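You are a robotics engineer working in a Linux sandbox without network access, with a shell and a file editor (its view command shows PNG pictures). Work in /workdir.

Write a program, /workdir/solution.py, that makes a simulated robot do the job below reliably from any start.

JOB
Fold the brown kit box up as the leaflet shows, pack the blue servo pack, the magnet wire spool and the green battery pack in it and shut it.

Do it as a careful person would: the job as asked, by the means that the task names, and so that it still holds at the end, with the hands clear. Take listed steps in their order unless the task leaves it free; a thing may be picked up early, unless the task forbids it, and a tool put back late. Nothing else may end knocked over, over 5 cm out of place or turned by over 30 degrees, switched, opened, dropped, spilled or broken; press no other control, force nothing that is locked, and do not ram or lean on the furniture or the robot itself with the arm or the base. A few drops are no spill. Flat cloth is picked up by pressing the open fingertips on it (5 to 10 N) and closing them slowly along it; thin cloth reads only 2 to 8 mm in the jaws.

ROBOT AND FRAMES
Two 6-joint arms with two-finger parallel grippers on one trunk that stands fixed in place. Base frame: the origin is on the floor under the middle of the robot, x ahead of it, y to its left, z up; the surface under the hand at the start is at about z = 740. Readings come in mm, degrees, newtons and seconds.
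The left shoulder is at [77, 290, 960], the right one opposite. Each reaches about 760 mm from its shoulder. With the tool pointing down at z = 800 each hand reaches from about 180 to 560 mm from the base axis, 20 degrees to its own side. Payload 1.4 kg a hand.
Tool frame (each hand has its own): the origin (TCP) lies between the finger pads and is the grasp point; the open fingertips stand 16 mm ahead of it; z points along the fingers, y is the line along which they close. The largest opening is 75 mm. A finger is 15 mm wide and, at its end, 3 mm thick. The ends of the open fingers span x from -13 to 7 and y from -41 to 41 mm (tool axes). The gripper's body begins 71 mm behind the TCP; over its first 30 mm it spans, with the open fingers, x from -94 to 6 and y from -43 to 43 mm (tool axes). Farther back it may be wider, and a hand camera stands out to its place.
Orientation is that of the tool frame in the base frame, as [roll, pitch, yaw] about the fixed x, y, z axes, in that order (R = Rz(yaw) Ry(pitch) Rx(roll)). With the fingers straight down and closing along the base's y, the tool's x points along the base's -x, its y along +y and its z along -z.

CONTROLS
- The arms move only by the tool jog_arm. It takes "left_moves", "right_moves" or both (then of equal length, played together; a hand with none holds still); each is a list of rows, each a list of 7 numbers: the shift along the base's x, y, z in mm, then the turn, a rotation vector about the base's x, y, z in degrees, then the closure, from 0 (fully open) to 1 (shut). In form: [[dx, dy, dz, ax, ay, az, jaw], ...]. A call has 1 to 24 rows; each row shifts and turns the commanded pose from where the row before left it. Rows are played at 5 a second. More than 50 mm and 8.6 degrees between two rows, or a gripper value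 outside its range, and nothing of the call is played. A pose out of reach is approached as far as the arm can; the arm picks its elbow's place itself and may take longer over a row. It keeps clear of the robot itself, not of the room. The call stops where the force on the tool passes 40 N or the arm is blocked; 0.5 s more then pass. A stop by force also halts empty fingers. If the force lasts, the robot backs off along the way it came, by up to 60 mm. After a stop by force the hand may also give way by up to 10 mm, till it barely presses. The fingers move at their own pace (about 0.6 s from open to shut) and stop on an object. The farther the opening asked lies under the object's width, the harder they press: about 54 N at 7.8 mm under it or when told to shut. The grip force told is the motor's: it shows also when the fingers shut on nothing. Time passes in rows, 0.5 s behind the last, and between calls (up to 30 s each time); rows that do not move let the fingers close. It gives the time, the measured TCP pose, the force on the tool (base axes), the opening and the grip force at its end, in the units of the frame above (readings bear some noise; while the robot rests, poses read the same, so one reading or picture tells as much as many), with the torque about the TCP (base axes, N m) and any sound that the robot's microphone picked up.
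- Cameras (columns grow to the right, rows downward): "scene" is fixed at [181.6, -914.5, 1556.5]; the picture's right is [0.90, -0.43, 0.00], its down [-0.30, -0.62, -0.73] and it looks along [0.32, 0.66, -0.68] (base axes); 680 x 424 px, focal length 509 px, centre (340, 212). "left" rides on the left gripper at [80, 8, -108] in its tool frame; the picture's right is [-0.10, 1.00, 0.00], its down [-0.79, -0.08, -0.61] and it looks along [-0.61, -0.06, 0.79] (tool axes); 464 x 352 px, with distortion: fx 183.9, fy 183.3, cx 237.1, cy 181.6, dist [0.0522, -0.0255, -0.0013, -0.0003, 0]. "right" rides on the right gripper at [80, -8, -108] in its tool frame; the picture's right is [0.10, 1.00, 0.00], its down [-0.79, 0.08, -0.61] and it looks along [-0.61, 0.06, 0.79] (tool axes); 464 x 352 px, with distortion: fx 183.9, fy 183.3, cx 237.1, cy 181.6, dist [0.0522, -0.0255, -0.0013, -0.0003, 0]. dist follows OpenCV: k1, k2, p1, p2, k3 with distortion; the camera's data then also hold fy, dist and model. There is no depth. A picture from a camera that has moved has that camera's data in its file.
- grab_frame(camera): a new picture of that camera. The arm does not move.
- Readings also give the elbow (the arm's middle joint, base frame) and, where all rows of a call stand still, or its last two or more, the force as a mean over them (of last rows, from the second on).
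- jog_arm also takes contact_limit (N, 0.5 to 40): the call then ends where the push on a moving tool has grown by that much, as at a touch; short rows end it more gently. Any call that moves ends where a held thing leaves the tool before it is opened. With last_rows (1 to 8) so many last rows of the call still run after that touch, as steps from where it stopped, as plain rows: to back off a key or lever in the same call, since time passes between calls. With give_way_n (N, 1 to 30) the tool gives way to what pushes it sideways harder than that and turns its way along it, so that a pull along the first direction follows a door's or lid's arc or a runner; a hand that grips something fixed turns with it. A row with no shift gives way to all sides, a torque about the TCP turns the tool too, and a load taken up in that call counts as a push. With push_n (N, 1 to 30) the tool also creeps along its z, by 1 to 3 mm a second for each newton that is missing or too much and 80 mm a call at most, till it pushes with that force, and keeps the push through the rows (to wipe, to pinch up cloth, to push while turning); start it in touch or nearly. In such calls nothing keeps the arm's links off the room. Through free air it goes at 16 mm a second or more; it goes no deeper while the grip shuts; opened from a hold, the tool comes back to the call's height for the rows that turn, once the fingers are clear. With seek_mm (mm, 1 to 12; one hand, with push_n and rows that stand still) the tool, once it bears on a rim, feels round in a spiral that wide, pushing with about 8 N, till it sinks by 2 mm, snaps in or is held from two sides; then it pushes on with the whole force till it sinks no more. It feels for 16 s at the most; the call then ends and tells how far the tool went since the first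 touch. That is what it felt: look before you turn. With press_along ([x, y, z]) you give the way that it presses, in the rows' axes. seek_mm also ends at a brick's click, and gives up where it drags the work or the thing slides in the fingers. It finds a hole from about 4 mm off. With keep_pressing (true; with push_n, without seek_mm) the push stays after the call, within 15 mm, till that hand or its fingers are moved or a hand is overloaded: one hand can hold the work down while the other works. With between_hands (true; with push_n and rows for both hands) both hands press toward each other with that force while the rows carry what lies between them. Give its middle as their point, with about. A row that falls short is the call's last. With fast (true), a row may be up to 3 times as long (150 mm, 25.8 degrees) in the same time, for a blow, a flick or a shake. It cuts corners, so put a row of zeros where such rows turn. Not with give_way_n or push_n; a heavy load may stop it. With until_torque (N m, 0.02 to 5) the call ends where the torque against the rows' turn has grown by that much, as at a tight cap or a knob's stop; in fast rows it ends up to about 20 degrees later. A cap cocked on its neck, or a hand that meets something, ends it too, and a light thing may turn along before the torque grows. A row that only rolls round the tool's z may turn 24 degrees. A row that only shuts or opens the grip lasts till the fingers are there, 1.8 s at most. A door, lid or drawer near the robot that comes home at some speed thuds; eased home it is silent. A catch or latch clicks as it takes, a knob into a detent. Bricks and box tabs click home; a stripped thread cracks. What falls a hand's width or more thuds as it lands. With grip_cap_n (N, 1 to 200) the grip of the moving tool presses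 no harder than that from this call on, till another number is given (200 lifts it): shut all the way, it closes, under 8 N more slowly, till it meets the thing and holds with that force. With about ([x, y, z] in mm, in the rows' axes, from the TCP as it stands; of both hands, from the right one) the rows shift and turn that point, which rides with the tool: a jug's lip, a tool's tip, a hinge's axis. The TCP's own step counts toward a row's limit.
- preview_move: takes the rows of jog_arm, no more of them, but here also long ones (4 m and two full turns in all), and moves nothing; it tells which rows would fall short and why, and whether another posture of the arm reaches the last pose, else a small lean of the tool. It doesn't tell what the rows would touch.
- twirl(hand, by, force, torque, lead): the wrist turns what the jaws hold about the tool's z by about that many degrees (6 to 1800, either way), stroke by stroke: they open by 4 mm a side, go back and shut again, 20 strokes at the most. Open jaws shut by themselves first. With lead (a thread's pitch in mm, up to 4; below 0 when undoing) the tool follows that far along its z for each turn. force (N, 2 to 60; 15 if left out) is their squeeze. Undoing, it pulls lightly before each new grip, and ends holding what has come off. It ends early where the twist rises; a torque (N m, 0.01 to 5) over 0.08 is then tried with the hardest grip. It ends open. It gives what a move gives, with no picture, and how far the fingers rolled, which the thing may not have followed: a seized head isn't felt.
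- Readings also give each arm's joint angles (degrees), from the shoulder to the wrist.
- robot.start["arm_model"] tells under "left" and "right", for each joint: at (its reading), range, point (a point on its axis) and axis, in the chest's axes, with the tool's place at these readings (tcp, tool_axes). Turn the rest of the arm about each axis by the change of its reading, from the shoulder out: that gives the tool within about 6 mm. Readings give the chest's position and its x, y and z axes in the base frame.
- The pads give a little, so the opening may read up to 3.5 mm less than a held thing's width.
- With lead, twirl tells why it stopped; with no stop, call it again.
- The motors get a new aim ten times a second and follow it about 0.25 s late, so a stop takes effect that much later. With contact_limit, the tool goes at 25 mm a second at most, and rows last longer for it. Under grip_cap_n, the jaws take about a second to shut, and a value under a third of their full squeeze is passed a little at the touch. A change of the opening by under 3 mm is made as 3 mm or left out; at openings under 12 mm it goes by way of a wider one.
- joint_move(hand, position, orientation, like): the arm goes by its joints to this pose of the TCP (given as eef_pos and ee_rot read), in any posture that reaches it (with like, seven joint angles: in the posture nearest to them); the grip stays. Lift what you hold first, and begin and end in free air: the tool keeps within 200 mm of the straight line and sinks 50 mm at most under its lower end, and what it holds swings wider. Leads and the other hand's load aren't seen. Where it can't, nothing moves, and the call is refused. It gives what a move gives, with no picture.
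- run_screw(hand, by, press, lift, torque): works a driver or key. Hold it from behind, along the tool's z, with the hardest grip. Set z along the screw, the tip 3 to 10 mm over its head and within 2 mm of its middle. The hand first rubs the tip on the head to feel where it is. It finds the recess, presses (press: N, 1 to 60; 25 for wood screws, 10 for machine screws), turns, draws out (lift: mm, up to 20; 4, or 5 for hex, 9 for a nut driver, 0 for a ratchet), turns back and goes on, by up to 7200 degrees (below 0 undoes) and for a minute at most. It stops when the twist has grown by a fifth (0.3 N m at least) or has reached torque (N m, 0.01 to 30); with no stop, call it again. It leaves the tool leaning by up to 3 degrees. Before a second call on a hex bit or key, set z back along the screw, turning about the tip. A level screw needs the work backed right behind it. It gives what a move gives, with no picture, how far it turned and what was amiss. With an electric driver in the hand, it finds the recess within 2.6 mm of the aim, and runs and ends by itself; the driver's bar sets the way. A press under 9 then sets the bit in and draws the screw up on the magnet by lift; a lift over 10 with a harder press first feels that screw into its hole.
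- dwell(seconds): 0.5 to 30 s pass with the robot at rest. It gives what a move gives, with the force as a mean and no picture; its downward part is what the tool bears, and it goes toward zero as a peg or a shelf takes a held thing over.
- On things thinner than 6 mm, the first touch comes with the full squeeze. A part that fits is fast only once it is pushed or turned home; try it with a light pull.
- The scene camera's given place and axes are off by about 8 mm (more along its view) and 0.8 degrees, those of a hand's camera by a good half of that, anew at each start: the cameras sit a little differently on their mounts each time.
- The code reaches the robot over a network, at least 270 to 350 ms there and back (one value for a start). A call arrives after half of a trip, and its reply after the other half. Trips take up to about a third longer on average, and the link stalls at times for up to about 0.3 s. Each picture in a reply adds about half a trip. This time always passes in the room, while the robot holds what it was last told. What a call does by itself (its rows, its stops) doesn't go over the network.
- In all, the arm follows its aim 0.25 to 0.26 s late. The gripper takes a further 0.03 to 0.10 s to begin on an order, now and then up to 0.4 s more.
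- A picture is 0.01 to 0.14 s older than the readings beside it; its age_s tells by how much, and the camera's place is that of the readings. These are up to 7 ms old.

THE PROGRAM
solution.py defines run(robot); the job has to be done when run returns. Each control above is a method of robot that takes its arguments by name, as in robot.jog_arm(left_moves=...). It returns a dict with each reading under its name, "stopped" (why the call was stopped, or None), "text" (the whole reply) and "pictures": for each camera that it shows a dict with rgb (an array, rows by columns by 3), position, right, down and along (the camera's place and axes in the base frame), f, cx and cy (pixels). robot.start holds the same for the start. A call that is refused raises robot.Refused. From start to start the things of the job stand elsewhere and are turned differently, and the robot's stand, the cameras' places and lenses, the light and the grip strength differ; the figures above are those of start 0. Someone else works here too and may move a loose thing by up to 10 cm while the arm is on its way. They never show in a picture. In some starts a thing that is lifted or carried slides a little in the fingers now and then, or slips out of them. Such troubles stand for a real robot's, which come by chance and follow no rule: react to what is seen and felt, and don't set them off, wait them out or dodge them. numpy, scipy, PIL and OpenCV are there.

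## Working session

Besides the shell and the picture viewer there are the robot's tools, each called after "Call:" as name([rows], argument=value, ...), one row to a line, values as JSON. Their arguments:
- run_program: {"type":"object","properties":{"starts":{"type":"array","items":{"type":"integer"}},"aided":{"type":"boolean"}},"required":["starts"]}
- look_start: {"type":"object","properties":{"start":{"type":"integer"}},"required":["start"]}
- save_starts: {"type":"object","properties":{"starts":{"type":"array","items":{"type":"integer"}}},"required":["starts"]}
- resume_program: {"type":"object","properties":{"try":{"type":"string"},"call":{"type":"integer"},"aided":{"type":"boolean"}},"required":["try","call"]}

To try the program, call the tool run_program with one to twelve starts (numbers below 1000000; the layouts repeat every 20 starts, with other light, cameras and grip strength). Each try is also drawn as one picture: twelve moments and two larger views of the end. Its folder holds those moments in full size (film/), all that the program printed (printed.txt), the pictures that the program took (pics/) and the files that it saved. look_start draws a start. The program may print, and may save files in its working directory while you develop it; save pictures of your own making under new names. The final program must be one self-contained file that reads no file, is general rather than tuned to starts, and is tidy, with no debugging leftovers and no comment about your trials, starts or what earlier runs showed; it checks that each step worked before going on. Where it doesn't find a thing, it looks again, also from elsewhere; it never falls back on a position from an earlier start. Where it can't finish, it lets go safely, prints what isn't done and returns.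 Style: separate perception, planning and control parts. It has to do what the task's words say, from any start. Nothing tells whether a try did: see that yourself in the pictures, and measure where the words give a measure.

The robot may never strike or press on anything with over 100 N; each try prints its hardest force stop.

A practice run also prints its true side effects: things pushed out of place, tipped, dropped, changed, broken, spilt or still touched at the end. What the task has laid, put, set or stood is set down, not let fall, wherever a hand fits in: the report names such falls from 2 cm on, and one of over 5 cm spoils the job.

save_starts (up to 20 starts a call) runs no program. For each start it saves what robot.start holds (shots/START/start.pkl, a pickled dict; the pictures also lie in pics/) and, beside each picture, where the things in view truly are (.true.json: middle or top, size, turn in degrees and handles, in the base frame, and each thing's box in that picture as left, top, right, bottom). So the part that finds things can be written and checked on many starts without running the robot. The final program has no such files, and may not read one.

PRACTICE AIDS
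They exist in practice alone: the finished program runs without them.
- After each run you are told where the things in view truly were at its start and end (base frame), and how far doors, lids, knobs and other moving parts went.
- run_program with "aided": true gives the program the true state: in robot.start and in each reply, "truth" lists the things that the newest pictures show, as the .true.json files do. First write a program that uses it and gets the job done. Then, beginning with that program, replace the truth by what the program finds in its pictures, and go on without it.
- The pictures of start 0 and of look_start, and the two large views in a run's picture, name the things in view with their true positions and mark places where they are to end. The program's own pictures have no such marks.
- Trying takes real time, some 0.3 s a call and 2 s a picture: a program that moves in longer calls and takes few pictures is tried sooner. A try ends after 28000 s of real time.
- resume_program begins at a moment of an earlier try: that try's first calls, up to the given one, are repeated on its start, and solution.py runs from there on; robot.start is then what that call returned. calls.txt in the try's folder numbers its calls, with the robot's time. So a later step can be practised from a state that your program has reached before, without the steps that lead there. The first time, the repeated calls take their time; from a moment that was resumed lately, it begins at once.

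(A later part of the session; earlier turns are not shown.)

```bash
cd /workdir; cat src/e2_steps.py
```

```text
# =====================================================================================================
# Planning: the poses of the steps, in the box frame
# =====================================================================================================

@dataclass(frozen=True)
class Crease(Step):
    """A crease that is folded from the flat.  spot is its middle, out points along the flap.  Card springs back,
    so once it rests above steep it is bent to overfold, and has to come to rest at enough."""
    panel: str
    spot: np.ndarray
    out: np.ndarray
    length: float
    half_span: float
    overfold: float
    enough: float
    steep: float = 34.0
    light_grip: float = 8.0
    firm_grip: float = 16.0

    @property
    def ranges(self):
        return (-self.half_span, 0, self.half_span, 1), (-28, 0, 28, 7)

    @property
    def along(self):
        return np.cross(Z, self.out)

    def radial(self, angle):
        return self.out * cos(angle) + Z * sin(angle)

    def normal(self, angle):
        return Z * cos(angle) - self.out * sin(angle)

    def pose(self, facing, slide, roll, inside, lean, gap, force=None):
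        """The jaws across the crease, the inner fingertip on the card, the hand leant the way that the flap folds."""
        axes = turn(self.out, roll) @ tool_axes(heading(self.along) + facing)
        place = self.spot - inside * self.out + scaled(self.along, slide) + CARD * Z
        return Pose(place, turn(-self.along, lean) @ axes, finger_point(axes, -self.out, gap), gap, force)

    def poses(self, *values):
        inside = FULL_GAP - 8 - self.length
        return [self.pose(*values, inside, 0, FULL_GAP).raised(HOVER), self.pose(*values, inside, 0, FULL_GAP, -24 * Z - 6 * self.out),
                self.pose(*values, 10, 40, 50, -22 * Z - 6 * self.out), self.pose(*values, inside + 10, 47, 25, -14 * Z)]


PAD_REACH = 32.0    # how far up a finger the edge of a flap may lie


def planting(c, start):
    """How far inside a crease the fingertip is planted, for the jaws to span a flap that stands at this angle."""
    rise = c.length * sin(start)
    span = np.sqrt((FULL_GAP - 8) ** 2 - rise ** 2 + min(rise, PAD_REACH) ** 2)
    return min(span - max(c.length * cos(start), 0) - CARD * sin(start), c.length)


def lifting_path(c, inside, start, steep):
    """Angles, leans and openings that lift a flap between a planted fingertip and the other finger's pad, with its
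    edge sticking to the pad, until the hand can lean no farther or the flap stands steep to the jaws."""
    angle = np.arange(start, 170.0)
    x, z = inside + c.length * cos(angle), c.length * sin(angle)
    held = min(z[0], PAD_REACH)
    gap = np.sqrt(np.maximum(x * x + z * z - held ** 2, 1))
    lean = np.degrees(np.arctan2(z, x) - np.arctan2(held, gap))
    count = max(np.argmax((lean > 45) | (angle - lean > steep) | (angle > c.overfold)), 1)
    return angle[:count], lean[:count], gap[:count]


def bending_path(c, inside, start, first_lean):
    """The same for pushing a steep flap over by closing the jaws."""
    angle = np.linspace(start, c.overfold, 40)
    lean = np.interp(angle, (start, (start + c.overfold) / 2), (first_lean, 42))
    between = angle - lean
    on_pad = inside * cos(lean) + c.length * cos(between) + CARD * sin(between)
    on_tip = (inside * sin(angle) + CARD) / np.maximum(sin(between), 0.3)
    return angle, lean, np.minimum.accumulate(np.where(between < 90, on_pad, on_tip))


def in_rows(path):
    """A path's values at even steps that the hand can follow."""
    _, leans, gaps = path
    way = np.cumsum(np.maximum(np.diff(leans, prepend=leans[0]) / 4, -np.diff(gaps, prepend=gaps[0]) / 4))
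    return [[np.interp(step, way, values) for values in path] for step in np.linspace(0, way[-1], int(way[-1]) + 2)[1:]]


class Pinch:
    """One stroke on a flap that stands at the angle start.  A fingertip is planted inside the crease, and the other
    finger lifts the flap's edge as the jaws close and the hand leans; a flap that is steep enough is then pushed
    right over.  Its paths list angle, lean and opening."""

    def __init__(self, c, start, inside=None):
        self.crease, self.flat, bend = c, start < 8, start > c.steep
        self.inside = inside or (12 if self.flat else planting(c, start))
        lifting = lifting_path(c, self.inside, start, 55 if bend else 70)
        self.first, self.lifting = [path[0] for path in lifting], in_rows(lifting)
        self.bending = in_rows(bending_path(c, self.inside, *self.lifting[-1][:2])) if bend else []
        self.rest = max(sprung_back((self.lifting + self.bending)[-1][0]), start)


def sprung_back(angle):
    """Where a crease comes to rest after it was bent to an angle."""
    return 0.6 * (angle - 13)


EAR_OVERFOLD, EAR_ENOUGH = 166.0, 83.0


@dataclass(frozen=True)
class Ear(Step):
    """An ear of a standing side wall; side and end tell at which corner of the box."""
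    panel: str
    side: int
    end: int
    kinds, ranges = (90, -90), ((0, 0, 45, 10),)

    @property
    def wall(self):
        return PANELS[self.panel].parent

    def pose(self, facing, head_start, angle, wall=86.0, gap=0.0):
        """The ear between the fingers.  The hand may begin turned ahead of the ear, to spare its wrist."""
        sense = self.side * self.end
        tilt = turn(self.side * Y, 90 - wall)
        away = self.end * facing > 0
        place = vec(0, self.end * 71.2, 29) + apply(turn(Z, sense * angle), self.end * (42 if away else 50) * Y)
        axes = tool_axes(facing + sense * np.maximum(min(angle, 158), head_start))
        return Pose(vec(self.side * 84, 0, 0) + apply(tilt, place), tilt @ axes, FINGERTIP, gap)

    def astride(self, facing, head_start, start, wall=86.0):
        """The open fingers on both sides of an ear that stands at the angle start."""
        pose = self.pose(facing, head_start, start, 88, 32 + 0.45 * np.max(head_start - start, initial=0))
        pose.place = self.pose(facing, head_start, start, wall).place + self.side * 2 * X
        return pose

    def poses(self, *values):
        return [self.astride(*values, 0).raised(HOVER)] + [self.pose(*values, angle) for angle in (0, 45, 75, 105, 135, EAR_OVERFOLD)]


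def radial(angle, way):
    """Along a panel that stands at an angle and points this way (1 or -1) along y when it lies flat."""
    return vec(0, way * cos(angle), sin(angle))


class Roll(Step):
    """The inner finger gets under the inner wall's raised edge, carries it up and over the ears and presses it
    down against them, while the outer finger backs the front wall.  wall is the front wall's angle, and curl the sum
    of the two folds at its top."""
    ranges = (-10, 0, 10, 4), (-20, 0, 20, 10)
    # wall, curl, the hand's lean, its opening, and its force inward and downward
    course = vec((0, 0, 42, 0, 2, -1), (20, 24, 42, 0, 2.5, -1), (45, 35, 42, 12, 3, -0.5), (65, 50, 42, 36, 3, 1.5),
                 (80, 62, 42, 44, 3.5, 3), (90, 72, 40, 45, 4, 4.5), (90, 92, 29, 43, 4.5, 5.5), (90, 120, 11, 36, 4.5, 6),
                 (90, 150, 0, 25, 4, 4), (90, 180, 0, 10, 3, 2))

    def pose(self, values, wall, curl, lean, gap, inward=0.0, downward=0.0):
        facing, slide, roll = values
        axes = turn(Y, roll) @ tool_axes(facing)
        edge = vec(0, 74.5, CARD / 2) + 49.2 * radial(wall, 1) + 6.6 * radial(wall + curl / 2, 1) + 45.7 * radial(wall + curl, 1)
        tip = edge - 16 * radial(max(wall + curl, 110 - lean), 1) - CARD / 2 * radial(wall + curl + 90, 1)
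        tip += 3 * (1 - ramp(wall + curl, 110, 200)) * radial(-lean, 1)
        return Pose(tip + scaled(X, slide), turn(-X, lean) @ axes, finger_point(axes, -Y, gap), gap, -inward * Y - downward * Z)

    def beside(self, values, wall, curl):
        pose = self.pose(values, wall, curl, 42, 0)
        return Pose(pose.place + 22 * radial(max(wall + curl - 90, 0), 1), pose.axes, pose.point)

    def path(self, values, wall, curl):
        """From walls that rest at these angles, in even steps."""
        ahead = self.course[self.course[:, 0] > wall + 8]
        course = np.vstack([(wall, curl, 42, 0, 1, 0), np.maximum(ahead, (0, curl, 0, 0, -9, -9))])
        way = course[:, 0] + 0.8 * course[:, 1]
        steps = np.linspace(way[0], way[-1], int((way[-1] - way[0]) / 10) + 2)
        return [self.pose(values, *[np.interp(step, way, column) for column in course.T]) for step in steps]

    def poses(self, *values):
        beside = self.beside(values, 0, 24)
        return [beside.raised(HOVER), beside] + [self.pose(values, *row) for row in self.course[[2, 5, 8]]]


class Lid(Step):
    """The back wall and the lid.  angle is the sum of their folds; the back wall stops at a right angle."""
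    hands, ranges = ("right",), ((-35, 0, 35, 4),)

    @staticmethod
    def radial(angle):
        return vec(0, -cos(angle), sin(angle))

    @staticmethod
    def normal(angle):
        return vec(0, sin(angle), cos(angle))

    def corner(self, angle):
        wall = min(max(angle - 8, 0.8 * angle), 90)
        return vec(0, -74.5, CARD / 2) + 49.2 * self.radial(wall) + 139 * self.radial(angle)

    def lifting(self, values, angle, flap, shut=True):
        """The creased flap between the jaws.  The hand stays upright until the flap is, too."""
        facing, slide = values
        width = 24 * max(cos(angle + flap), 0)
        place = self.corner(angle) + 16 * self.radial(angle + flap) - width / 2 * Y + scaled(X, slide)
        force = (1.0 * self.normal(angle) + 3.0 * self.radial(angle)) * (angle > 0)
        return Pose(place, turn(-X, np.clip(angle + flap - 90, 0, 24)) @ tool_axes(facing), FINGERTIP, 0 if shut else width + 28, force)

    def pushing(self, values, angle, clear=0.0):
        """The lid's front corner between the open jaws, with the hind finger on its outside."""
        facing, slide = values
        lean, overlap, gap = (np.interp(angle, (52, 110, 156), steps) for steps in ((-38, -30, -16), (25, 25, 48), (75, 75, 68)))
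        axes = turn(-X, lean) @ tool_axes(facing)
        place = self.corner(angle) - overlap * self.radial(max(angle, 52)) - (CARD / 2 + clear) * self.normal(max(angle, 52))
        return Pose(place + scaled(X, slide), axes, finger_point(axes, -Y, gap), gap, 1.5 * self.normal(angle) * (clear == 0))

    def tucking(self, values, angle, flap, down, lift, force):
        """The fore finger on the flap, this far down from its crease, and the hind finger by lift above the lid."""
        facing, slide = values
        corner = self.corner(angle)
        fore = corner + down * self.radial(angle + flap) - CARD / 2 * self.normal(angle + flap)
        span = fore - (corner - 44 * self.radial(angle) - (CARD / 2 + lift) * self.normal(angle))
        axes = turn(-X, np.degrees(np.arctan2(-span[2], span[1]))) @ tool_axes(facing)
        return Pose(fore + scaled(X, slide), axes, finger_point(axes, Y, norm(span)), norm(span), force)

    def tucking_path(self, values, flap):
        """From a flap that rests at this angle to one that has its edge behind the front wall."""
        return [self.tucking(values, angle, bend, down, lift, vec(0, -push, -press)) for angle, bend, down, lift, push, press in (
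            (134, flap, 29, 0, 0, 1), (140, flap + 12, 30, 5, 0, 1.5), (146, (flap + 105) / 2, 31, 5, 1, 1.5), (152, 88, 32, 4, 1.5, 1.5),
            (156, 98, 33, 2, 2, 1), (159, 102, 33, 0, 2, 1), (162, 104, 28, -2, 2, 2), (166, 102, 20, -3, 1.5, 2))]

    def pressing(self, values, angle, force=ZERO):
        facing, slide = values
        axes = turn(X, 8) @ tool_axes(facing)
        place = self.corner(angle) - 40 * self.radial(angle) - CARD / 2 * self.normal(angle)
        return Pose(place + scaled(X, slide), axes, finger_point(axes, -Y, 60), 60, 2 * self.normal(angle) + force)


class LidLifting(Lid):
    def poses(self, *values):
        return [self.lifting(values, 0, 47, False).raised(HOVER), self.lifting(values, 0, 47), self.lifting(values, 56, 47)]


class LidRaising(Lid):
    def poses(self, *values):
        return [self.pushing(values, 20, 15).backed(60), self.pushing(values, 20, 15), self.pushing(values, 108)]


class LidShutting(Lid):
    def poses(self, *values):
        return [self.pushing(values, 42, 15).backed(60), self.pushing(values, 42, 15), self.pushing(values, 110),
                self.tucking(values, 159, 100, 33, 0, -2 * Y), self.pressing(values, 180)]


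@dataclass(frozen=True)
class Hold(Step):
    """The shut fingers press the card down, within spread of a spot; the kind tells the spot's y."""
    kinds: tuple = field()
    spread: tuple
    force: float

    @property
    def ranges(self):
        return [(-s, 0, s, 3) for s in self.spread] + [(-170, 0, 170, 1), (-28, 0, 28, 4), (-28, 0, 28, 4)]

    def poses(self, spot, x, y, yaw, lean_x, lean_y):
        pose = Pose(scaled(X, x) + scaled(Y, spot + y) + CARD * Z, tool_axes(yaw, scaled(X, lean_x) + scaled(Y, lean_y)),
                    FINGERTIP, 0, -self.force * Z)
        return [pose.raised(HOVER), pose]


@dataclass(frozen=True)
class Tow(Step):
    """A standing flap is pinched, and the box slid from one frame to another.  The kind tells the flap's crease,
    its angle, and which way the hand faces."""
    kinds: tuple = field()
    start: Frame
    goal: Frame
    ranges = (-25, 0, 25, 3), (-25, 0, 25, 5)

    def grip(self, kind, slide, lean, shut=True):
        c, angle, facing = kind
        height = max(c.length * sin(angle) - 18, 12)
        face, edge = height * cos(angle) / sin(angle), c.length * cos(angle)
        place = c.spot + (face + edge) / 2 * c.out + scaled(c.along, slide) + height * Z
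        return Pose(place, tool_axes(heading(c.along) + facing) @ turn(Y, lean), FINGERTIP, 0 if shut else abs(edge - face) + 32)

    def poses(self, *values):
        astride = self.grip(*values, False)
        arrived = astride.moved(self.goal, self.start)
        return [astride.raised(HOVER), astride, arrived, arrived.raised(HOVER)]


@dataclass(frozen=True)
class Carry(Step):
    """A part is taken from one frame and set down near another, with a margin round it; the kind tells how the jaws
    are turned to it at either.  The hand leans about the line of closing, and at first a little across it."""
    part: Part
    source: Frame
    target: Frame
    leeway: tuple
    margin: float
    kinds: tuple = field()

    @property
    def ranges(self):
        along, across, turning = self.leeway
        spin = (-180, 0, 180, 0) if self.part.round else (-6, 0, 6, 3)
        return (-25, 0, 52, 8), (-7, 0, 7, 8), spin, (-along, 0, along, 6), (-across, 0, across, 6), (-turning, 0, turning, 4)

    def grip(self, place, yaw, lean, cross, gap):
        ahead = apply(turn(Z, yaw), -X)
        axes = turn(ahead, cross) @ tool_axes(yaw) @ turn(Y, -lean)
        tips = place - scaled(ahead, 8 * np.tan(np.radians(lean - 25))) + scaled(Z, 4 + gap / 2 * np.abs(sin(cross)))
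        return Pose(tips, axes, FINGERTIP, gap)

    def taking(self, kind, lean, cross, spin, *_):
        """In the source's frame."""
        return self.grip(ZERO, kind[0] + spin, lean, cross, min(self.part.span(kind[0]) + 24, FULL_GAP))

    def setting(self, kind, lean, _cross, _spin, x, y, yaw):
        """In the target's frame."""
        place = scaled(X, x) + scaled(Y, y)
        pose = self.grip(place, kind[1] + yaw, lean, 0 * lean, self.part.span(kind[0]) + 9)
        foot, out = self.part.outline()
        pose.load = place[..., None, :] + apply(turn(Z, yaw + kind[1] - kind[0])[..., None, :, :], foot + self.margin * out) + 10 * Z
        return pose

    def arrival(self, kind, *values):
        """The part's frame in the target's when it has been set down."""
        *_, x, y, yaw = values
        return Frame(vec(x, y, 0), float(yaw) + kind[1] - kind[0])

    def poses(self, *values):
        taking, setting = self.taking(*values).moved(self.source, self.target), self.setting(*values)
        return [taking.raised(HOVER), taking, setting.raised(HOVER + 8), setting]


def plan_carry(site, part, source, berth):
    """The carry that takes a part to its berth, and its stance.  A part that is too far off or ill turned for that
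    is first brought nearer."""
    def rated(carry, hands=None):
        return carry, choose(Site(site.chains, carry.target, site.slabs), carry, hands)

    across = ((0, 0), (0, 180)) if part.round else ((0, 0), (0, 180), (180, 0), (180, 180))
    direct = rated(Carry(part, source, berth, (4, 4, 60 if part.round else 6), 0, across))
    if direct[1].room > 6:
        return direct
    options = [direct]
    if room_to_slabs(site.slabs, berth.to_base(part.outline()[0] + 10 * Z)) < -4:
        middle = berth.carrying(part.berth.relative(Frame(CARD * Z, 0)))
        options.append(rated(Carry(part, source, middle, (48, 34, 90), 2, across)))
    for hand in HANDS:
        way = (source.origin - SHOULDER[hand]) * vec(1, 1, 0)
        nearer = Frame(source.origin - way * (1 - min(460 / norm(way), 0.9)), source.yaw)
        for facings in ((0, 180), (90, 270))[:2 - part.round]:
            options.append(rated(Carry(part, source, nearer, (60, 60, 60), 18, tuple((f, f) for f in facings)), [hand]))
    return max(options, key=lambda option: min(option[1].room, 16) - 9 * (option[0].kinds[0][0] == 90))
```

```bash
cd /workdir; cat src/f2_hands.py
```

```text
# =====================================================================================================
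# Control: strokes on the card and on the parts.  Each begins and ends with the hand in the air above them.
# =====================================================================================================

PRESS = 15.0
NO_CAP = 200


class Hands:
    def __init__(self, rig):
        self.rig = rig

    def press_down(self, arm, pose):
        arm.go(pose.raised(22)).move(pose.place, step=10).move(force=pose.push)
        self.rig.play()

    def withdraw(self, arm):
        arm.move(force=ZERO, torque=ZERO).shift(max(HOVER - arm.goal[2], 10) * Z)
        self.rig.play()

    def let_go(self, arm):
        """Open the jaws a little, wherever they are, and draw them up out of the work."""
        arm.take_up(None if arm.unsure else arm.command)
        arm.jaws(arm.width + 16).wait(3).shift(-20 * arm.attitude[:, 2], step=10)
        arm.shift(np.clip(HOVER + 15 - arm.goal[2], 20, 80) * Z, step=15)
        self.rig.play(grip_cap_n=NO_CAP)

    def plant(self, arm, pinch, values):
        """Set the inner fingertip down, and again with an allowance if it comes to stand too far off its spot; on a
        flat flap, the outer one is set on the table.  Gives how far inside the crease it is aimed and stands."""
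        c, (start, lean, gap), aim = pinch.crease, pinch.first, pinch.inside
        wide = min(gap + CARD * sin(start) + 10, FULL_GAP)
        for attempt in range(3):
            landing = c.pose(*values, aim, lean - 2 * pinch.flat, wide)
            arm.go(landing.raised(max(arm.goal[2], 12))).go(landing.raised(12)).go(landing, step=6).wait(1)
            arm.move(force=-PRESS * Z, torque=6 * pinch.flat * wide * c.along, rows=3)
            self.rig.play(grip_cap_n=16)
            inside = (c.spot - arm.tip) @ c.out
            if abs(inside - pinch.inside) < 4.5 or attempt == 2:
                return aim, float(np.clip(inside, pinch.inside - 6, pinch.inside + 6))
            aim += np.clip(0.8 * (pinch.inside - inside), -12, 12)
            arm.move(force=ZERO, torque=ZERO, rows=2)

    def pinch_up(self, arm, pinch, values):
        def at(lean, gap, force=None):
            return c.pose(*values, aim, lean + slope * (1 - lean / 60), gap, force)

        rig, c = self.rig, pinch.crease
        aim, inside = self.plant(arm, pinch, values)
        pinch, push = Pinch(c, pinch.first[0], inside), -PRESS * Z - 2 * c.out
        _, lean, gap = pinch.first
        slope = np.degrees(np.arcsin(arm.attitude[2, 1])) * np.sign(arm.attitude[:, 1] @ c.out) - lean
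        arm.move(axes=at(lean, gap).axes, force=push, torque=3 * pinch.flat * gap * c.along, rows=1)
        arm.jaws(gap - 6).move(point=at(lean, gap).point, rows=4)
        rig.play()
        arm.move(torque=-330 * c.along, rows=1)
        for _, lean, gap in pinch.lifting:
            arm.go(at(lean, gap, push), gap=max(gap - 12, 0), rows=1)
        arm.wait(1)
        rig.play(grip_cap_n=c.light_grip)
        if pinch.bending:
            for _, lean, gap in pinch.bending:
                arm.go(at(lean, gap, push - 4 * Z), gap=min(gap - 2, arm.gap), rows=1)
            arm.wait(8)
            rig.play(grip_cap_n=c.firm_grip)
        gap = min(inside + max(c.length * cos(pinch.rest), 0) + 14, FULL_GAP)
        arm.go(at(lean * 0.8, max(arm.width + 7, gap - 15), -9 * Z), torque=ZERO, rows=3)
        arm.go(at(6, gap).raised(8), rows=5).go(at(0, gap).raised(HOVER))
        rig.play(settle=True, grip_cap_n=NO_CAP)

    def tow(self, arm, tow, values):
        rig, frame = self.rig, arm.frame
        goal = Frame(tow.goal.origin + (frame.origin - tow.start.origin) * Z, tow.goal.yaw)
        astride = tow.grip(*values, False)
        arm.go(astride.raised(HOVER)).go(astride, step=14).go(tow.grip(*values), rows=3).wait(3)
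        rig.play(grip_cap_n=22)
        for share in np.linspace(0, 1, int(frame.apart(goal) / 10) + 3)[1:]:
            arm.frame = frame.toward(goal, share)
            arm.go(tow.grip(*values), rows=1)
        arm.wait(3).go(astride, rows=3).wait(1).go(astride.raised(HOVER))
        rig.play(settle=True, grip_cap_n=22)
        return goal

    def fold_ear(self, arm, ear, values, wall, start):
        """Take an ear between the fingers, turn it far past square, and bring it back.  Tells whether it stayed
        between them."""
        def at(angle, wall=86.0, gap=0.0):
            return ear.pose(*values, angle, wall, gap)

        rig, astride, angle = self.rig, ear.astride(*values, start, wall), max(float(values[1]), start)
        arm.go(astride.raised(60)).go(astride, step=14)
        arm.go(at((start + angle) / 2, 86, astride.gap / 3), rows=2).go(at(angle), rows=2).wait(3)
        rig.play(grip_cap_n=25)
        if arm.width > CARD / 3:
            for angle in np.linspace(angle, EAR_OVERFOLD, int((EAR_OVERFOLD - angle) / 7.5) + 2)[1:]:
                arm.go(at(angle), rows=1)
            arm.wait(4)
            for angle in np.linspace(EAR_OVERFOLD, 90, 10)[1:]:
                arm.go(at(angle), rows=1)
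            rig.play()
        held = arm.width > CARD / 3
        arm.go(at(angle, 85, 26), rows=2).wait(1).go(at(angle, 87, 26).raised(HOVER))
        rig.play(settle=True, grip_cap_n=NO_CAP)
        return held

    def follow(self, arm, poses, **options):
        """Pass through poses against springy card, adding to their force what it takes to keep up with them."""
        extra = ZERO
        for pose in poses:
            arm.go(pose, force=pose.push + extra, rows=2)
            self.rig.play(**options)
            extra = np.clip(extra + 0.09 * (pose.place - arm.tip) * vec(0, 1, 1), -3.5, 3.5)

    def roll_over(self, arm, roll, values, wall, curl):
        """Carry the inner wall up and over the ears, and squeeze its tabs into their slots."""
        rig, beside = self.rig, roll.beside(values, wall, curl)
        arm.go(beside.raised(beside.place[2] + 20)).go(beside, step=8)
        self.follow(arm, roll.path(values, wall, curl), grip_cap_n=20)
        arm.jaws(0).wait(3)
        rig.play(grip_cap_n=NO_CAP)
        arm.move(force=ZERO, rows=2).move(gap=24, point=arm.point, rows=3).shift((HOVER - arm.goal[2]) * Z)
        rig.play(settle=True)

    def lift_lid(self, arm, lid, values, flap):
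        """Lift the lid by its flap, far enough for it to stay off the table."""
        rig, astride = self.rig, lid.lifting(values, 0, flap, False)
        arm.go(astride.raised(HOVER)).go(astride, step=14).go(lid.lifting(values, 0, flap), rows=3).wait(3)
        rig.play(grip_cap_n=18)
        for angle in range(4, 60, 4):
            arm.go(lid.lifting(values, angle, flap), rows=1)
        for angle in range(50, 19, -6):
            arm.go(lid.lifting(values, angle, flap), force=ZERO, rows=1)
        rig.play()
        arm.jaws(60).wait(3).shift(50 * Z)
        rig.play(settle=True, grip_cap_n=NO_CAP)

    def push_lid(self, arm, lid, values, start, end):
        behind = lid.pushing(values, start - 4, 12)
        arm.go(behind.backed(60)).go(behind)
        for angle in np.linspace(start, end, int((end - start) / 5) + 2)[1:]:
            arm.go(lid.pushing(values, angle), rows=1)
        self.rig.play(grip_cap_n=NO_CAP)

    def raise_lid(self, arm, lid, values, start):
        """Push the lid from behind until the back wall is square, and let it come back."""
        self.push_lid(arm, lid, values, start, 108)
        arm.wait(2)
        for angle in range(101, 50, -7):
            arm.go(lid.pushing(values, angle), force=ZERO, rows=1)
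        arm.go(lid.pushing(values, 48, 15)).go(lid.pushing(values, 48, 15).backed(70))
        self.rig.play(settle=True)

    def shut_lid(self, arm, lid, values, start, flap):
        """Push the lid over with one finger, guide its flap behind the front wall with the other, and press it home."""
        self.push_lid(arm, lid, values, start, 132)
        for pose in lid.tucking_path(values, flap):
            arm.go(pose, rows=3).wait(1)
            self.rig.play()
        arm.go(lid.pressing(values, 170), rows=4).go(lid.pressing(values, 180, -3 * Z), rows=4).wait(2)
        self.rig.play()
        arm.move(force=Y - 8 * Z).wait(3)
        self.rig.play()
        arm.move(force=ZERO).shift(12 * Z).shift(70 * Z)
        self.rig.play(settle=True)

    def pick_up(self, arm, part, pose, span):
        """Tells whether the part is in the jaws; the arm's frame is the part's."""
        rig, sink = self.rig, (pose.gap - span) / 2 * abs(pose.axes[2, 1])
        arm.go(pose.raised(40)).go(pose, step=10).wait(1)
        rig.play()
        if arm.tip[2] < pose.place[2] + 11:
            arm.jaws(0).shift(-sink * Z, rows=4).wait(3)
            rig.play(grip_cap_n=45)
        if not span - 6 < arm.width < span + 4 or arm.gap:
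            arm.jaws(pose.gap).wait(3).go(pose.raised(HOVER))
            rig.play(settle=True)
            return False
        arm.load = (part.outline()[0] - pose.place) @ pose.axes + pose.point
        arm.shift(20 * Z, step=10)
        rig.play()
        return True

    def set_down(self, arm, pose):
        arm.go(pose.raised(max(arm.goal[2], 18))).go(pose.raised(18), step=18).go(pose, step=6).move(force=-2.5 * Z).wait(2)
        self.rig.play()
        arm.load = NOTHING
        arm.move(force=ZERO).wait(3).go(pose.raised(HOVER + 10), step=18)
        self.rig.play(settle=True)
```

```bash
cd /workdir; cat src/g_job.py
```

```text
# =====================================================================================================
# The job
# =====================================================================================================

SIDES = [Crease(name + " side", 84 * way * X, way * X, 49.5, 45, 168, 75, firm_grip=26) for name, way in (("far", 1), ("near", -1))]
WINGS = [Crease(name + " wing", vec(79.5 * way, -208, 0), way * X, 41.5, 18, 176, 84) for name, way in (("far", 1), ("near", -1))]
FLAP = Crease("flap", vec(0, -262.7, 0), -Y, 40, 35, 88, 37, steep=90)
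TOP = Crease("wall top", vec(0, 123.7, 0), Y, 52.3, 30, 70, 19, steep=90, light_grip=6)
FRONT = Crease("front wall", vec(0, 71.2, 0), Y, 50, 25, 90, 85)
EARS = [Ear("far back ear", 1, -1), Ear("near back ear", -1, -1), Ear("far front ear", 1, 1), Ear("near front ear", -1, 1)]
ROLL, LIFTING, RAISING, SHUTTING = Roll(), LidLifting(), LidRaising(), LidShutting()
EAR_HOLD, ROLL_HOLD, LID_HOLD = Hold((-180, 135), (40, 28), 12), Hold((-30,), (25, 12), 20), Hold((16,), (35, 12), 13)

# How the folds may come out, as angle and doubt.
ROLLED = {"front wall": (90, 0), "wall top": (83, 0), "inner wall": (96, 0), "far side": (89.5, 0), "near side": (89.5, 0),
          "far front ear": (90, 0), "near front ear": (90, 0)}
UNROLLED = {"front wall": (40, 12), "wall top": (35, 12), "inner wall": (35, 15)}
SHUT = {"back wall": (90, 1), "lid": (87, 5), "flap": (90, 0), "far wing": (90, 0), "near wing": (90, 0)}
SPRUNG = {"back wall": (50, 12), "lid": (45, 12), "flap": (52, 8)}

SURVEY = [((400, 190, 140), -60, (-8, 8)), ((470, 90, 125), 10, (-22, 10)), ((350, 110, 130), -115, (5, -12))]
SEARCH = [((330, 170, 225), -15, (0, 0)), ((430, 90, 225), 0, (-15, 5)), ((350, 130, 225), -100, (0, 0)), ((330, 260, 215), 45, (0, 0))]


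class Job:
    def __init__(self, robot):
        self.watch = Watch(robot)
        self.rig = Rig(robot, self.watch.chains)
        self.hands = Hands(self.rig)
        self.resting, self.holding = set(), set()
        self.carried = None

    # ----- getting about -----

    def site(self, box=False, without=None):
        return Site(self.watch.chains, self.watch.frame, self.watch.slabs(box, without))

    def travel(self, arm, pose):
        self.resting.discard(arm)
        self.rig.travel(arm, pose, self.watch.slabs(without=self.carried and self.carried[0].part))

    def rest(self, *arms):
        for arm in arms:
            if arm in self.holding:
                self.holding.remove(arm)
                self.hands.withdraw(arm)
            if arm not in self.resting:
                position, axes = REST[arm.hand]
                self.travel(arm, Pose(position - TABLE_Z * Z, axes, ZERO, FULL_GAP).moved(BASE, arm.frame))
                self.resting.add(arm)

    def take(self, hand):
        """An arm to work with; the other one makes way unless it is holding the box."""
        arm, other = self.rig[hand], self.rig[other_hand(hand)]
        if other not in self.holding:
            self.rest(other)
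        arm.frame = self.watch.frame
        return arm

    # ----- looking -----

    def go_to_lookout(self, arm, place, yaw, tilt):
        """The place is given for the left hand."""
        side, arm.frame = vec(1, 1 if arm.hand == "left" else -1, 1), BASE
        self.travel(arm, Pose(place * side, tool_axes(side[1] * yaw, vec(*tilt, 0) * side), ZERO, FULL_GAP))

    def survey(self):
        watch, start = self.watch, self.rig.robot.start["pictures"]
        for attempt in range(3):
            self.rest(*self.rig.arms.values())
            scene, pictures = [Picture(start["scene"]), watch.grab("scene")], {}
            for hand in HANDS:
                arm = self.take(hand)
                pictures[hand] = [Picture(start[hand])] * (attempt == 0) + [watch.grab(hand)]
                for place, yaw, tilt in SURVEY:
                    self.go_to_lookout(arm, place + attempt * vec(-25, -20, 25), yaw, tilt)
                    pictures[hand].append(watch.grab(hand))
            found = watch.survey(scene, pictures)
            for arm in self.rig.arms.values():
                arm.take_up(arm.command)
            if found:
                return
        raise Failed("the blank was not found")

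    def glance(self, arm, panels=()):
        frame = self.watch.see_box(arm.hand)
        arm.frame = frame or arm.frame
        return frame is not None and self.watch.sure_of(panels)

    def inspect(self, arm, panels=()):
        """Look at the box and these folds from the places that promise to tell the most."""
        watch, numbers = self.watch, panel_numbers(*panels)
        spot = Shape(watch.angles).rim_points()[np.isin(RIMS.panel, numbers or [0])].mean(0)
        arm.frame, frame = watch.frame, watch.frame

        def doubt(pose):
            seen = watch.foresee(arm.hand, *pose.tool(frame))
            way = np.abs(arm.chain.joints(*pose.tool(frame)) - arm.q).max()
            return seen.doubts[numbers].sum() + seen.doubt_at(spot) + way / 60

        poses = viewpoints(self.site(box=True), arm.hand, spot, self.rig[other_hand(arm.hand)].balls)
        found = False
        for pose in sorted(poses, key=doubt)[:4]:
            self.travel(arm, pose.moved(frame, arm.frame))
            found |= self.glance(arm)
            if found and watch.sure_of(panels):
                break
        if not found:
            raise Failed("the box was lost from view")

    def look(self, arm, panels=()):
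        if not self.glance(arm, panels):
            self.inspect(arm, panels)

    def search(self, part):
        """Look all over the table for a part."""
        for hand in HANDS:
            arm = self.take(hand)
            for lookout in SEARCH:
                self.go_to_lookout(arm, *lookout)
                self.glance(arm)
                if self.watch.see_parts(hand, [part]):
                    return
        raise Failed("the %s was not found" % part.name)

    def approach(self, step, hover=None, panels=(), hands=None, avoid=(), box=False):
        """Plan a step and bring a hand above it; plan anew if the box turns out to lie elsewhere."""
        for holder in self.holding:
            hands, avoid = [other_hand(holder.hand)], [holder.balls[None]]
        for _ in range(4):
            planned = self.watch.frame
            stance = choose(self.site(box), step, hands, avoid)
            if stance.room < LEAST_ROOM:
                raise Stopped("there is no room for the hand")
            arm, pose = self.take(stance.hand), hover(stance.values) if hover else step.poses(*stance.values)[0]
            self.travel(arm, pose)
            if not self.glance(arm, panels):
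                self.inspect(arm, panels)
                self.travel(arm, pose)
                self.glance(arm)
            if planned.apart(self.watch.frame) < 25:
                return arm, stance.values
        raise Failed("the box doesn't stay in its place")

    # ----- placing and holding the box -----

    def make_room(self, steps, later=()):
        """Slide the box by one of its standing walls to where these steps can be done."""
        watch = self.watch
        walls = [c for c in (*SIDES, FRONT) if watch.angle(c.panel) > 30] or [FLAP] * int(watch.angle(FLAP.panel) > 30)
        for _ in range(4 if walls else 0):
            goal = choose_station(self.site(), Shape(watch.angles).rim_points()[RIMS.crease == 0][::3], steps, later)
            if goal is None:
                return
            self.rest(*self.holding)
            kinds = tuple((c, watch.angle(c.panel), facing) for c in walls for facing in (0, 180))
            for share in (1, 0.5, 0.25):
                tow = Tow(kinds, watch.frame, watch.frame.toward(goal, share))
                if choose(self.site(), tow).room > 0:
                    break
            arm, values = self.approach(tow)
            if tow.start.apart(watch.frame) < 25:
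                watch.disturb(values[0][0].panel, 6)
                watch.drift, watch.frame = 10, self.hands.tow(arm, tow, values)
                self.look(arm)

    def steady(self, hold, step, later=()):
        """See to it that one hand presses the box down, clear of where the other one has to work."""
        for holder in self.holding:
            free = choose(self.site(), step, [other_hand(holder.hand)], [holder.balls[None]])
            if free.room > min(choose(self.site(), step).room - 4, FAIR_ROOM):
                return
        self.rest(*self.holding)
        plans = []
        for hand in step.hands:
            first, *others = [choose(self.site(), due, [hand]) for due in (step, *later)]
            others = [stance for stance in others if stance.room > FAIR_ROOM]
            balls = np.vstack([stance.balls for stance in (first, *others)])
            room = min(first.room, choose(self.site(box=True), hold, [other_hand(hand)], balls).room)
            plans.append((min(room, 16) + 4 * len(others), other_hand(hand), balls))
        _, hand, balls = max(plans, key=lambda plan: plan[0])
        arm, values = self.approach(hold, hands=[hand], avoid=balls, box=True)
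        self.holding.add(arm)
        self.hands.press_down(arm, hold.poses(*values)[1])

    # ----- folding -----

    def stands_at(self, c):
        return self.watch.angle(c.panel) + 0.88 * self.watch.angle("inner wall") * (c is TOP)

    def crease(self, c, later=()):
        watch, arm = self.watch, None
        for _ in range(8):
            if self.stands_at(c) >= c.enough:
                return
            self.rest(*self.holding)
            self.make_room([c], later)
            keep = arm and choose(self.site(), c, [arm.hand]).room > FAIR_ROOM
            arm, values = self.approach(c, hands=[arm.hand] if keep else None)
            start = max(self.stands_at(c), 0)
            pinch = Pinch(c, start)
            watch.expect({c.panel: (max(pinch.rest - 10, start) * (0.8 if c is TOP else 1), 22)})
            for number in carried_by(PANEL_NAMES.index(c.panel))[1:]:
                watch.disturb(PANEL_NAMES[number], 9 if c is TOP else 3)
            self.hands.pinch_up(arm, pinch, values)
            self.look(arm, [c.panel] * (c is not TOP))
        if self.stands_at(c) < c.enough - 6:
            raise Failed("the %s is not folded" % c.panel)

    def fold_sides(self):
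        """The handier side comes first, as the blank can then be slid by it.  If both are out of reach, the
        lid's flap is raised to serve for that."""
        rooms = {c.panel: choose(self.site(), c).room for c in (*SIDES, FLAP)}
        first, second = sorted(SIDES, key=lambda c: -rooms[c.panel])
        if rooms[first.panel] < min(rooms[FLAP.panel], 6):
            self.crease(FLAP)
        self.crease(first, [second])
        self.crease(second, EARS)

    def fold_ear(self, ear, later):
        watch = self.watch
        for _ in range(3):
            if watch.angle(ear.panel) >= EAR_ENOUGH:
                return
            self.make_room([ear], later)
            self.steady(EAR_HOLD, ear, later[:1])
            start = max(watch.angle(ear.panel), 0)
            arm, values = self.approach(ear, lambda values: ear.astride(*values, start).raised(HOVER), [ear.panel, ear.wall])
            start, wall = max(watch.angle(ear.panel), 0), watch.angle(ear.wall)
            watch.expect({ear.panel: (start, 6), ear.wall: (wall - 4, 9)}, {ear.panel: (60, 18), ear.wall: (wall, 5)})
            if self.hands.fold_ear(arm, ear, values, wall, start):
                watch.expect({ear.panel: (85, 6), ear.wall: (wall, 4)})
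            self.look(arm, [ear.panel])
        if watch.angle(ear.panel) < EAR_ENOUGH - 10:
            raise Failed("the %s is not folded" % ear.panel)

    def fold_ears(self):
        """The inner wall's edge is raised off the table while the front ears are not yet in the hand's way."""
        for number, ear in enumerate(EARS):
            if ear is EARS[2] and self.watch.angle(ear.panel) < 30:
                self.crease(TOP, EARS[2:])
            self.fold_ear(ear, EARS[number + 1:])

    def roll_over(self):
        watch, walls = self.watch, ["front wall", "wall top", "inner wall"]
        for _ in range(4):
            if sum(map(watch.angle, walls)) > 260:
                return
            self.make_room([ROLL])
            self.steady(ROLL_HOLD, ROLL)
            arm, values = self.approach(ROLL, panels=walls[:1])
            wall, curl = max(watch.angle("front wall"), 0), self.stands_at(TOP)
            watch.expect({name: (watch.angle(name), 5) for name in walls}, UNROLLED, ROLLED)
            self.hands.roll_over(arm, ROLL, values, wall, curl)
            self.look(arm, walls[:1])
        raise Failed("the front wall's tabs are not in their slots")

    def fold_lid(self):
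        self.crease(FLAP, WINGS)
        first, second = sorted(WINGS, key=lambda c: -choose(self.site(), c).room)
        self.crease(first, [second])
        self.crease(second, [LIFTING, RAISING, SHUTTING])

    def lid_angle(self):
        return self.watch.angle("back wall") + self.watch.angle("lid")

    def approach_lid(self, lid):
        return self.approach(lid, lambda values: lid.pushing(values, max(self.lid_angle(), 14), 15).backed(70), ["back wall", "lid"])

    def raise_back_wall(self):
        watch = self.watch
        for _ in range(5):
            if self.lid_angle() > 33:
                return
            self.make_room([LIFTING, RAISING, SHUTTING])
            self.steady(LID_HOLD, RAISING, [LIFTING])
            if self.lid_angle() < 11:
                arm, values = self.approach(LIFTING, panels=["flap"])
                watch.expect({"back wall": (15, 9), "lid": (4, 4), "flap": (watch.angle("flap"), 4)})
                self.hands.lift_lid(arm, LIFTING, values, watch.angle("flap"))
            else:
                arm, values = self.approach_lid(RAISING)
                start = self.lid_angle()
                watch.expect({"back wall": (35, 10), "lid": (5, 5)})
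                self.hands.raise_lid(arm, RAISING, values, start)
            self.look(arm, ["back wall", "lid"])
        raise Failed("the back wall is not raised")

    # ----- packing and shutting -----

    def pack(self, part):
        watch = self.watch
        self.rest(*self.holding)
        for attempt in range(8):
            if watch.place_of(part) is None:
                self.search(part)
            place = watch.packed.get(part)
            if place and (part.like(place, part.berth).apart(part.berth) < 45 or attempt > 3):
                return
            source = watch.place_of(part)
            carry, stance = plan_carry(self.site(True, part), part, source, watch.frame.carrying(part.berth))
            if stance.room < LEAST_ROOM:
                continue
            arm, taking = self.take(stance.hand), carry.taking(*stance.values)
            arm.frame = source
            self.travel(arm, taking.backed(45).raised(HOVER))
            seen = watch.see_parts(arm.hand, {part, *watch.places}).get(part)
            if seen is None:
                watch.note_part(part, None)
            elif source.apart(part.like(seen, source)) < 30:
                arm.frame = part.like(seen, source)
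                self.carried = carry, arm.frame, taking
                if self.hands.pick_up(arm, part, taking, part.span(stance.values[0][0])):
                    self.deliver(arm, carry, stance.values)
                self.carried = None
        raise Failed("the %s is not in the box" % part.name)

    def deliver(self, arm, carry, values):
        watch, setting = self.watch, carry.setting(*values)
        berth, arm.frame = watch.frame.relative(carry.target), carry.target
        self.travel(arm, setting.raised(HOVER))
        if norm(berth.origin) < 70:
            self.look(arm)
            arm.frame = arm.frame.carrying(berth)
            if arm.frame.apart(carry.target) > 15:
                self.travel(arm, setting.raised(HOVER))
        self.hands.set_down(arm, setting)
        watch.note_part(carry.part, arm.frame.carrying(carry.arrival(*values)))
        watch.see_parts(arm.hand, [carry.part])

    def shut(self):
        watch = self.watch
        for _ in range(4):
            self.make_room([SHUTTING])
            arm, values = self.approach_lid(SHUTTING)
            start, flap = self.lid_angle(), watch.angle("flap")
            watch.expect(SPRUNG, SHUT)
            self.hands.shut_lid(arm, SHUTTING, values, start, flap)
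            self.look(arm, ["lid"])
            if self.lid_angle() > 172:
                return
        raise Failed("the lid doesn't stay shut")

    # ----- the whole -----

    def let_go(self):
        """Put back what is carried, and take the hands off the work.  Gives the arms that were at it."""
        busy = sorted(set(self.rig.arms.values()) - self.resting, key=lambda arm: (arm in self.holding, arm.hand))
        self.holding.clear()
        for arm in busy:
            if len(arm.load):
                carry, arm.frame, taking = self.carried
                if arm.width > min(carry.part.size) - 6:
                    self.travel(arm, taking.raised(HOVER))
                    self.hands.set_down(arm, taking)
                arm.load, self.carried = NOTHING, None
                self.watch.note_part(carry.part, None)
                self.watch.see_parts(arm.hand, [carry.part])
            self.hands.let_go(arm)
        return busy

    def persist(self, step, *arguments):
        """Do a step; after a stop, let go, look at the box afresh and go on from how it is."""
        for attempt in range(4):
            try:
                if attempt:
                    busy = self.let_go()
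                    if busy and self.watch.clutter:
                        self.watch.drift = 20
                        self.inspect(busy[0], self.watch.loose_panels())
                return step(*arguments)
            except Stopped as stop:
                trouble = stop
        raise Failed(trouble)

    def steps(self):
        return [("finding the things", self.survey), ("raising the sides", self.fold_sides), ("folding in the ears", self.fold_ears),
                ("rolling the front wall over", self.roll_over), ("folding the lid's flap and wings", self.fold_lid),
                ("raising the back wall", self.raise_back_wall), *[("packing the " + part.name, self.pack, part) for part in PARTS],
                ("shutting the lid", self.shut)]


def run(robot):
    job = Job(robot)
    steps = job.steps()
    try:
        while steps:
            job.persist(*steps[0][1:])
            steps.pop(0)
    except Failed as trouble:
        print("Not done: %s.  Cause: %s." % (", ".join(step[0] for step in steps), trouble))
    try:
        if steps:
            job.let_go()
        job.rest(*job.rig.arms.values())
    except Stopped as stop:
        print("The hands are not back at rest: %s." % stop)
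```

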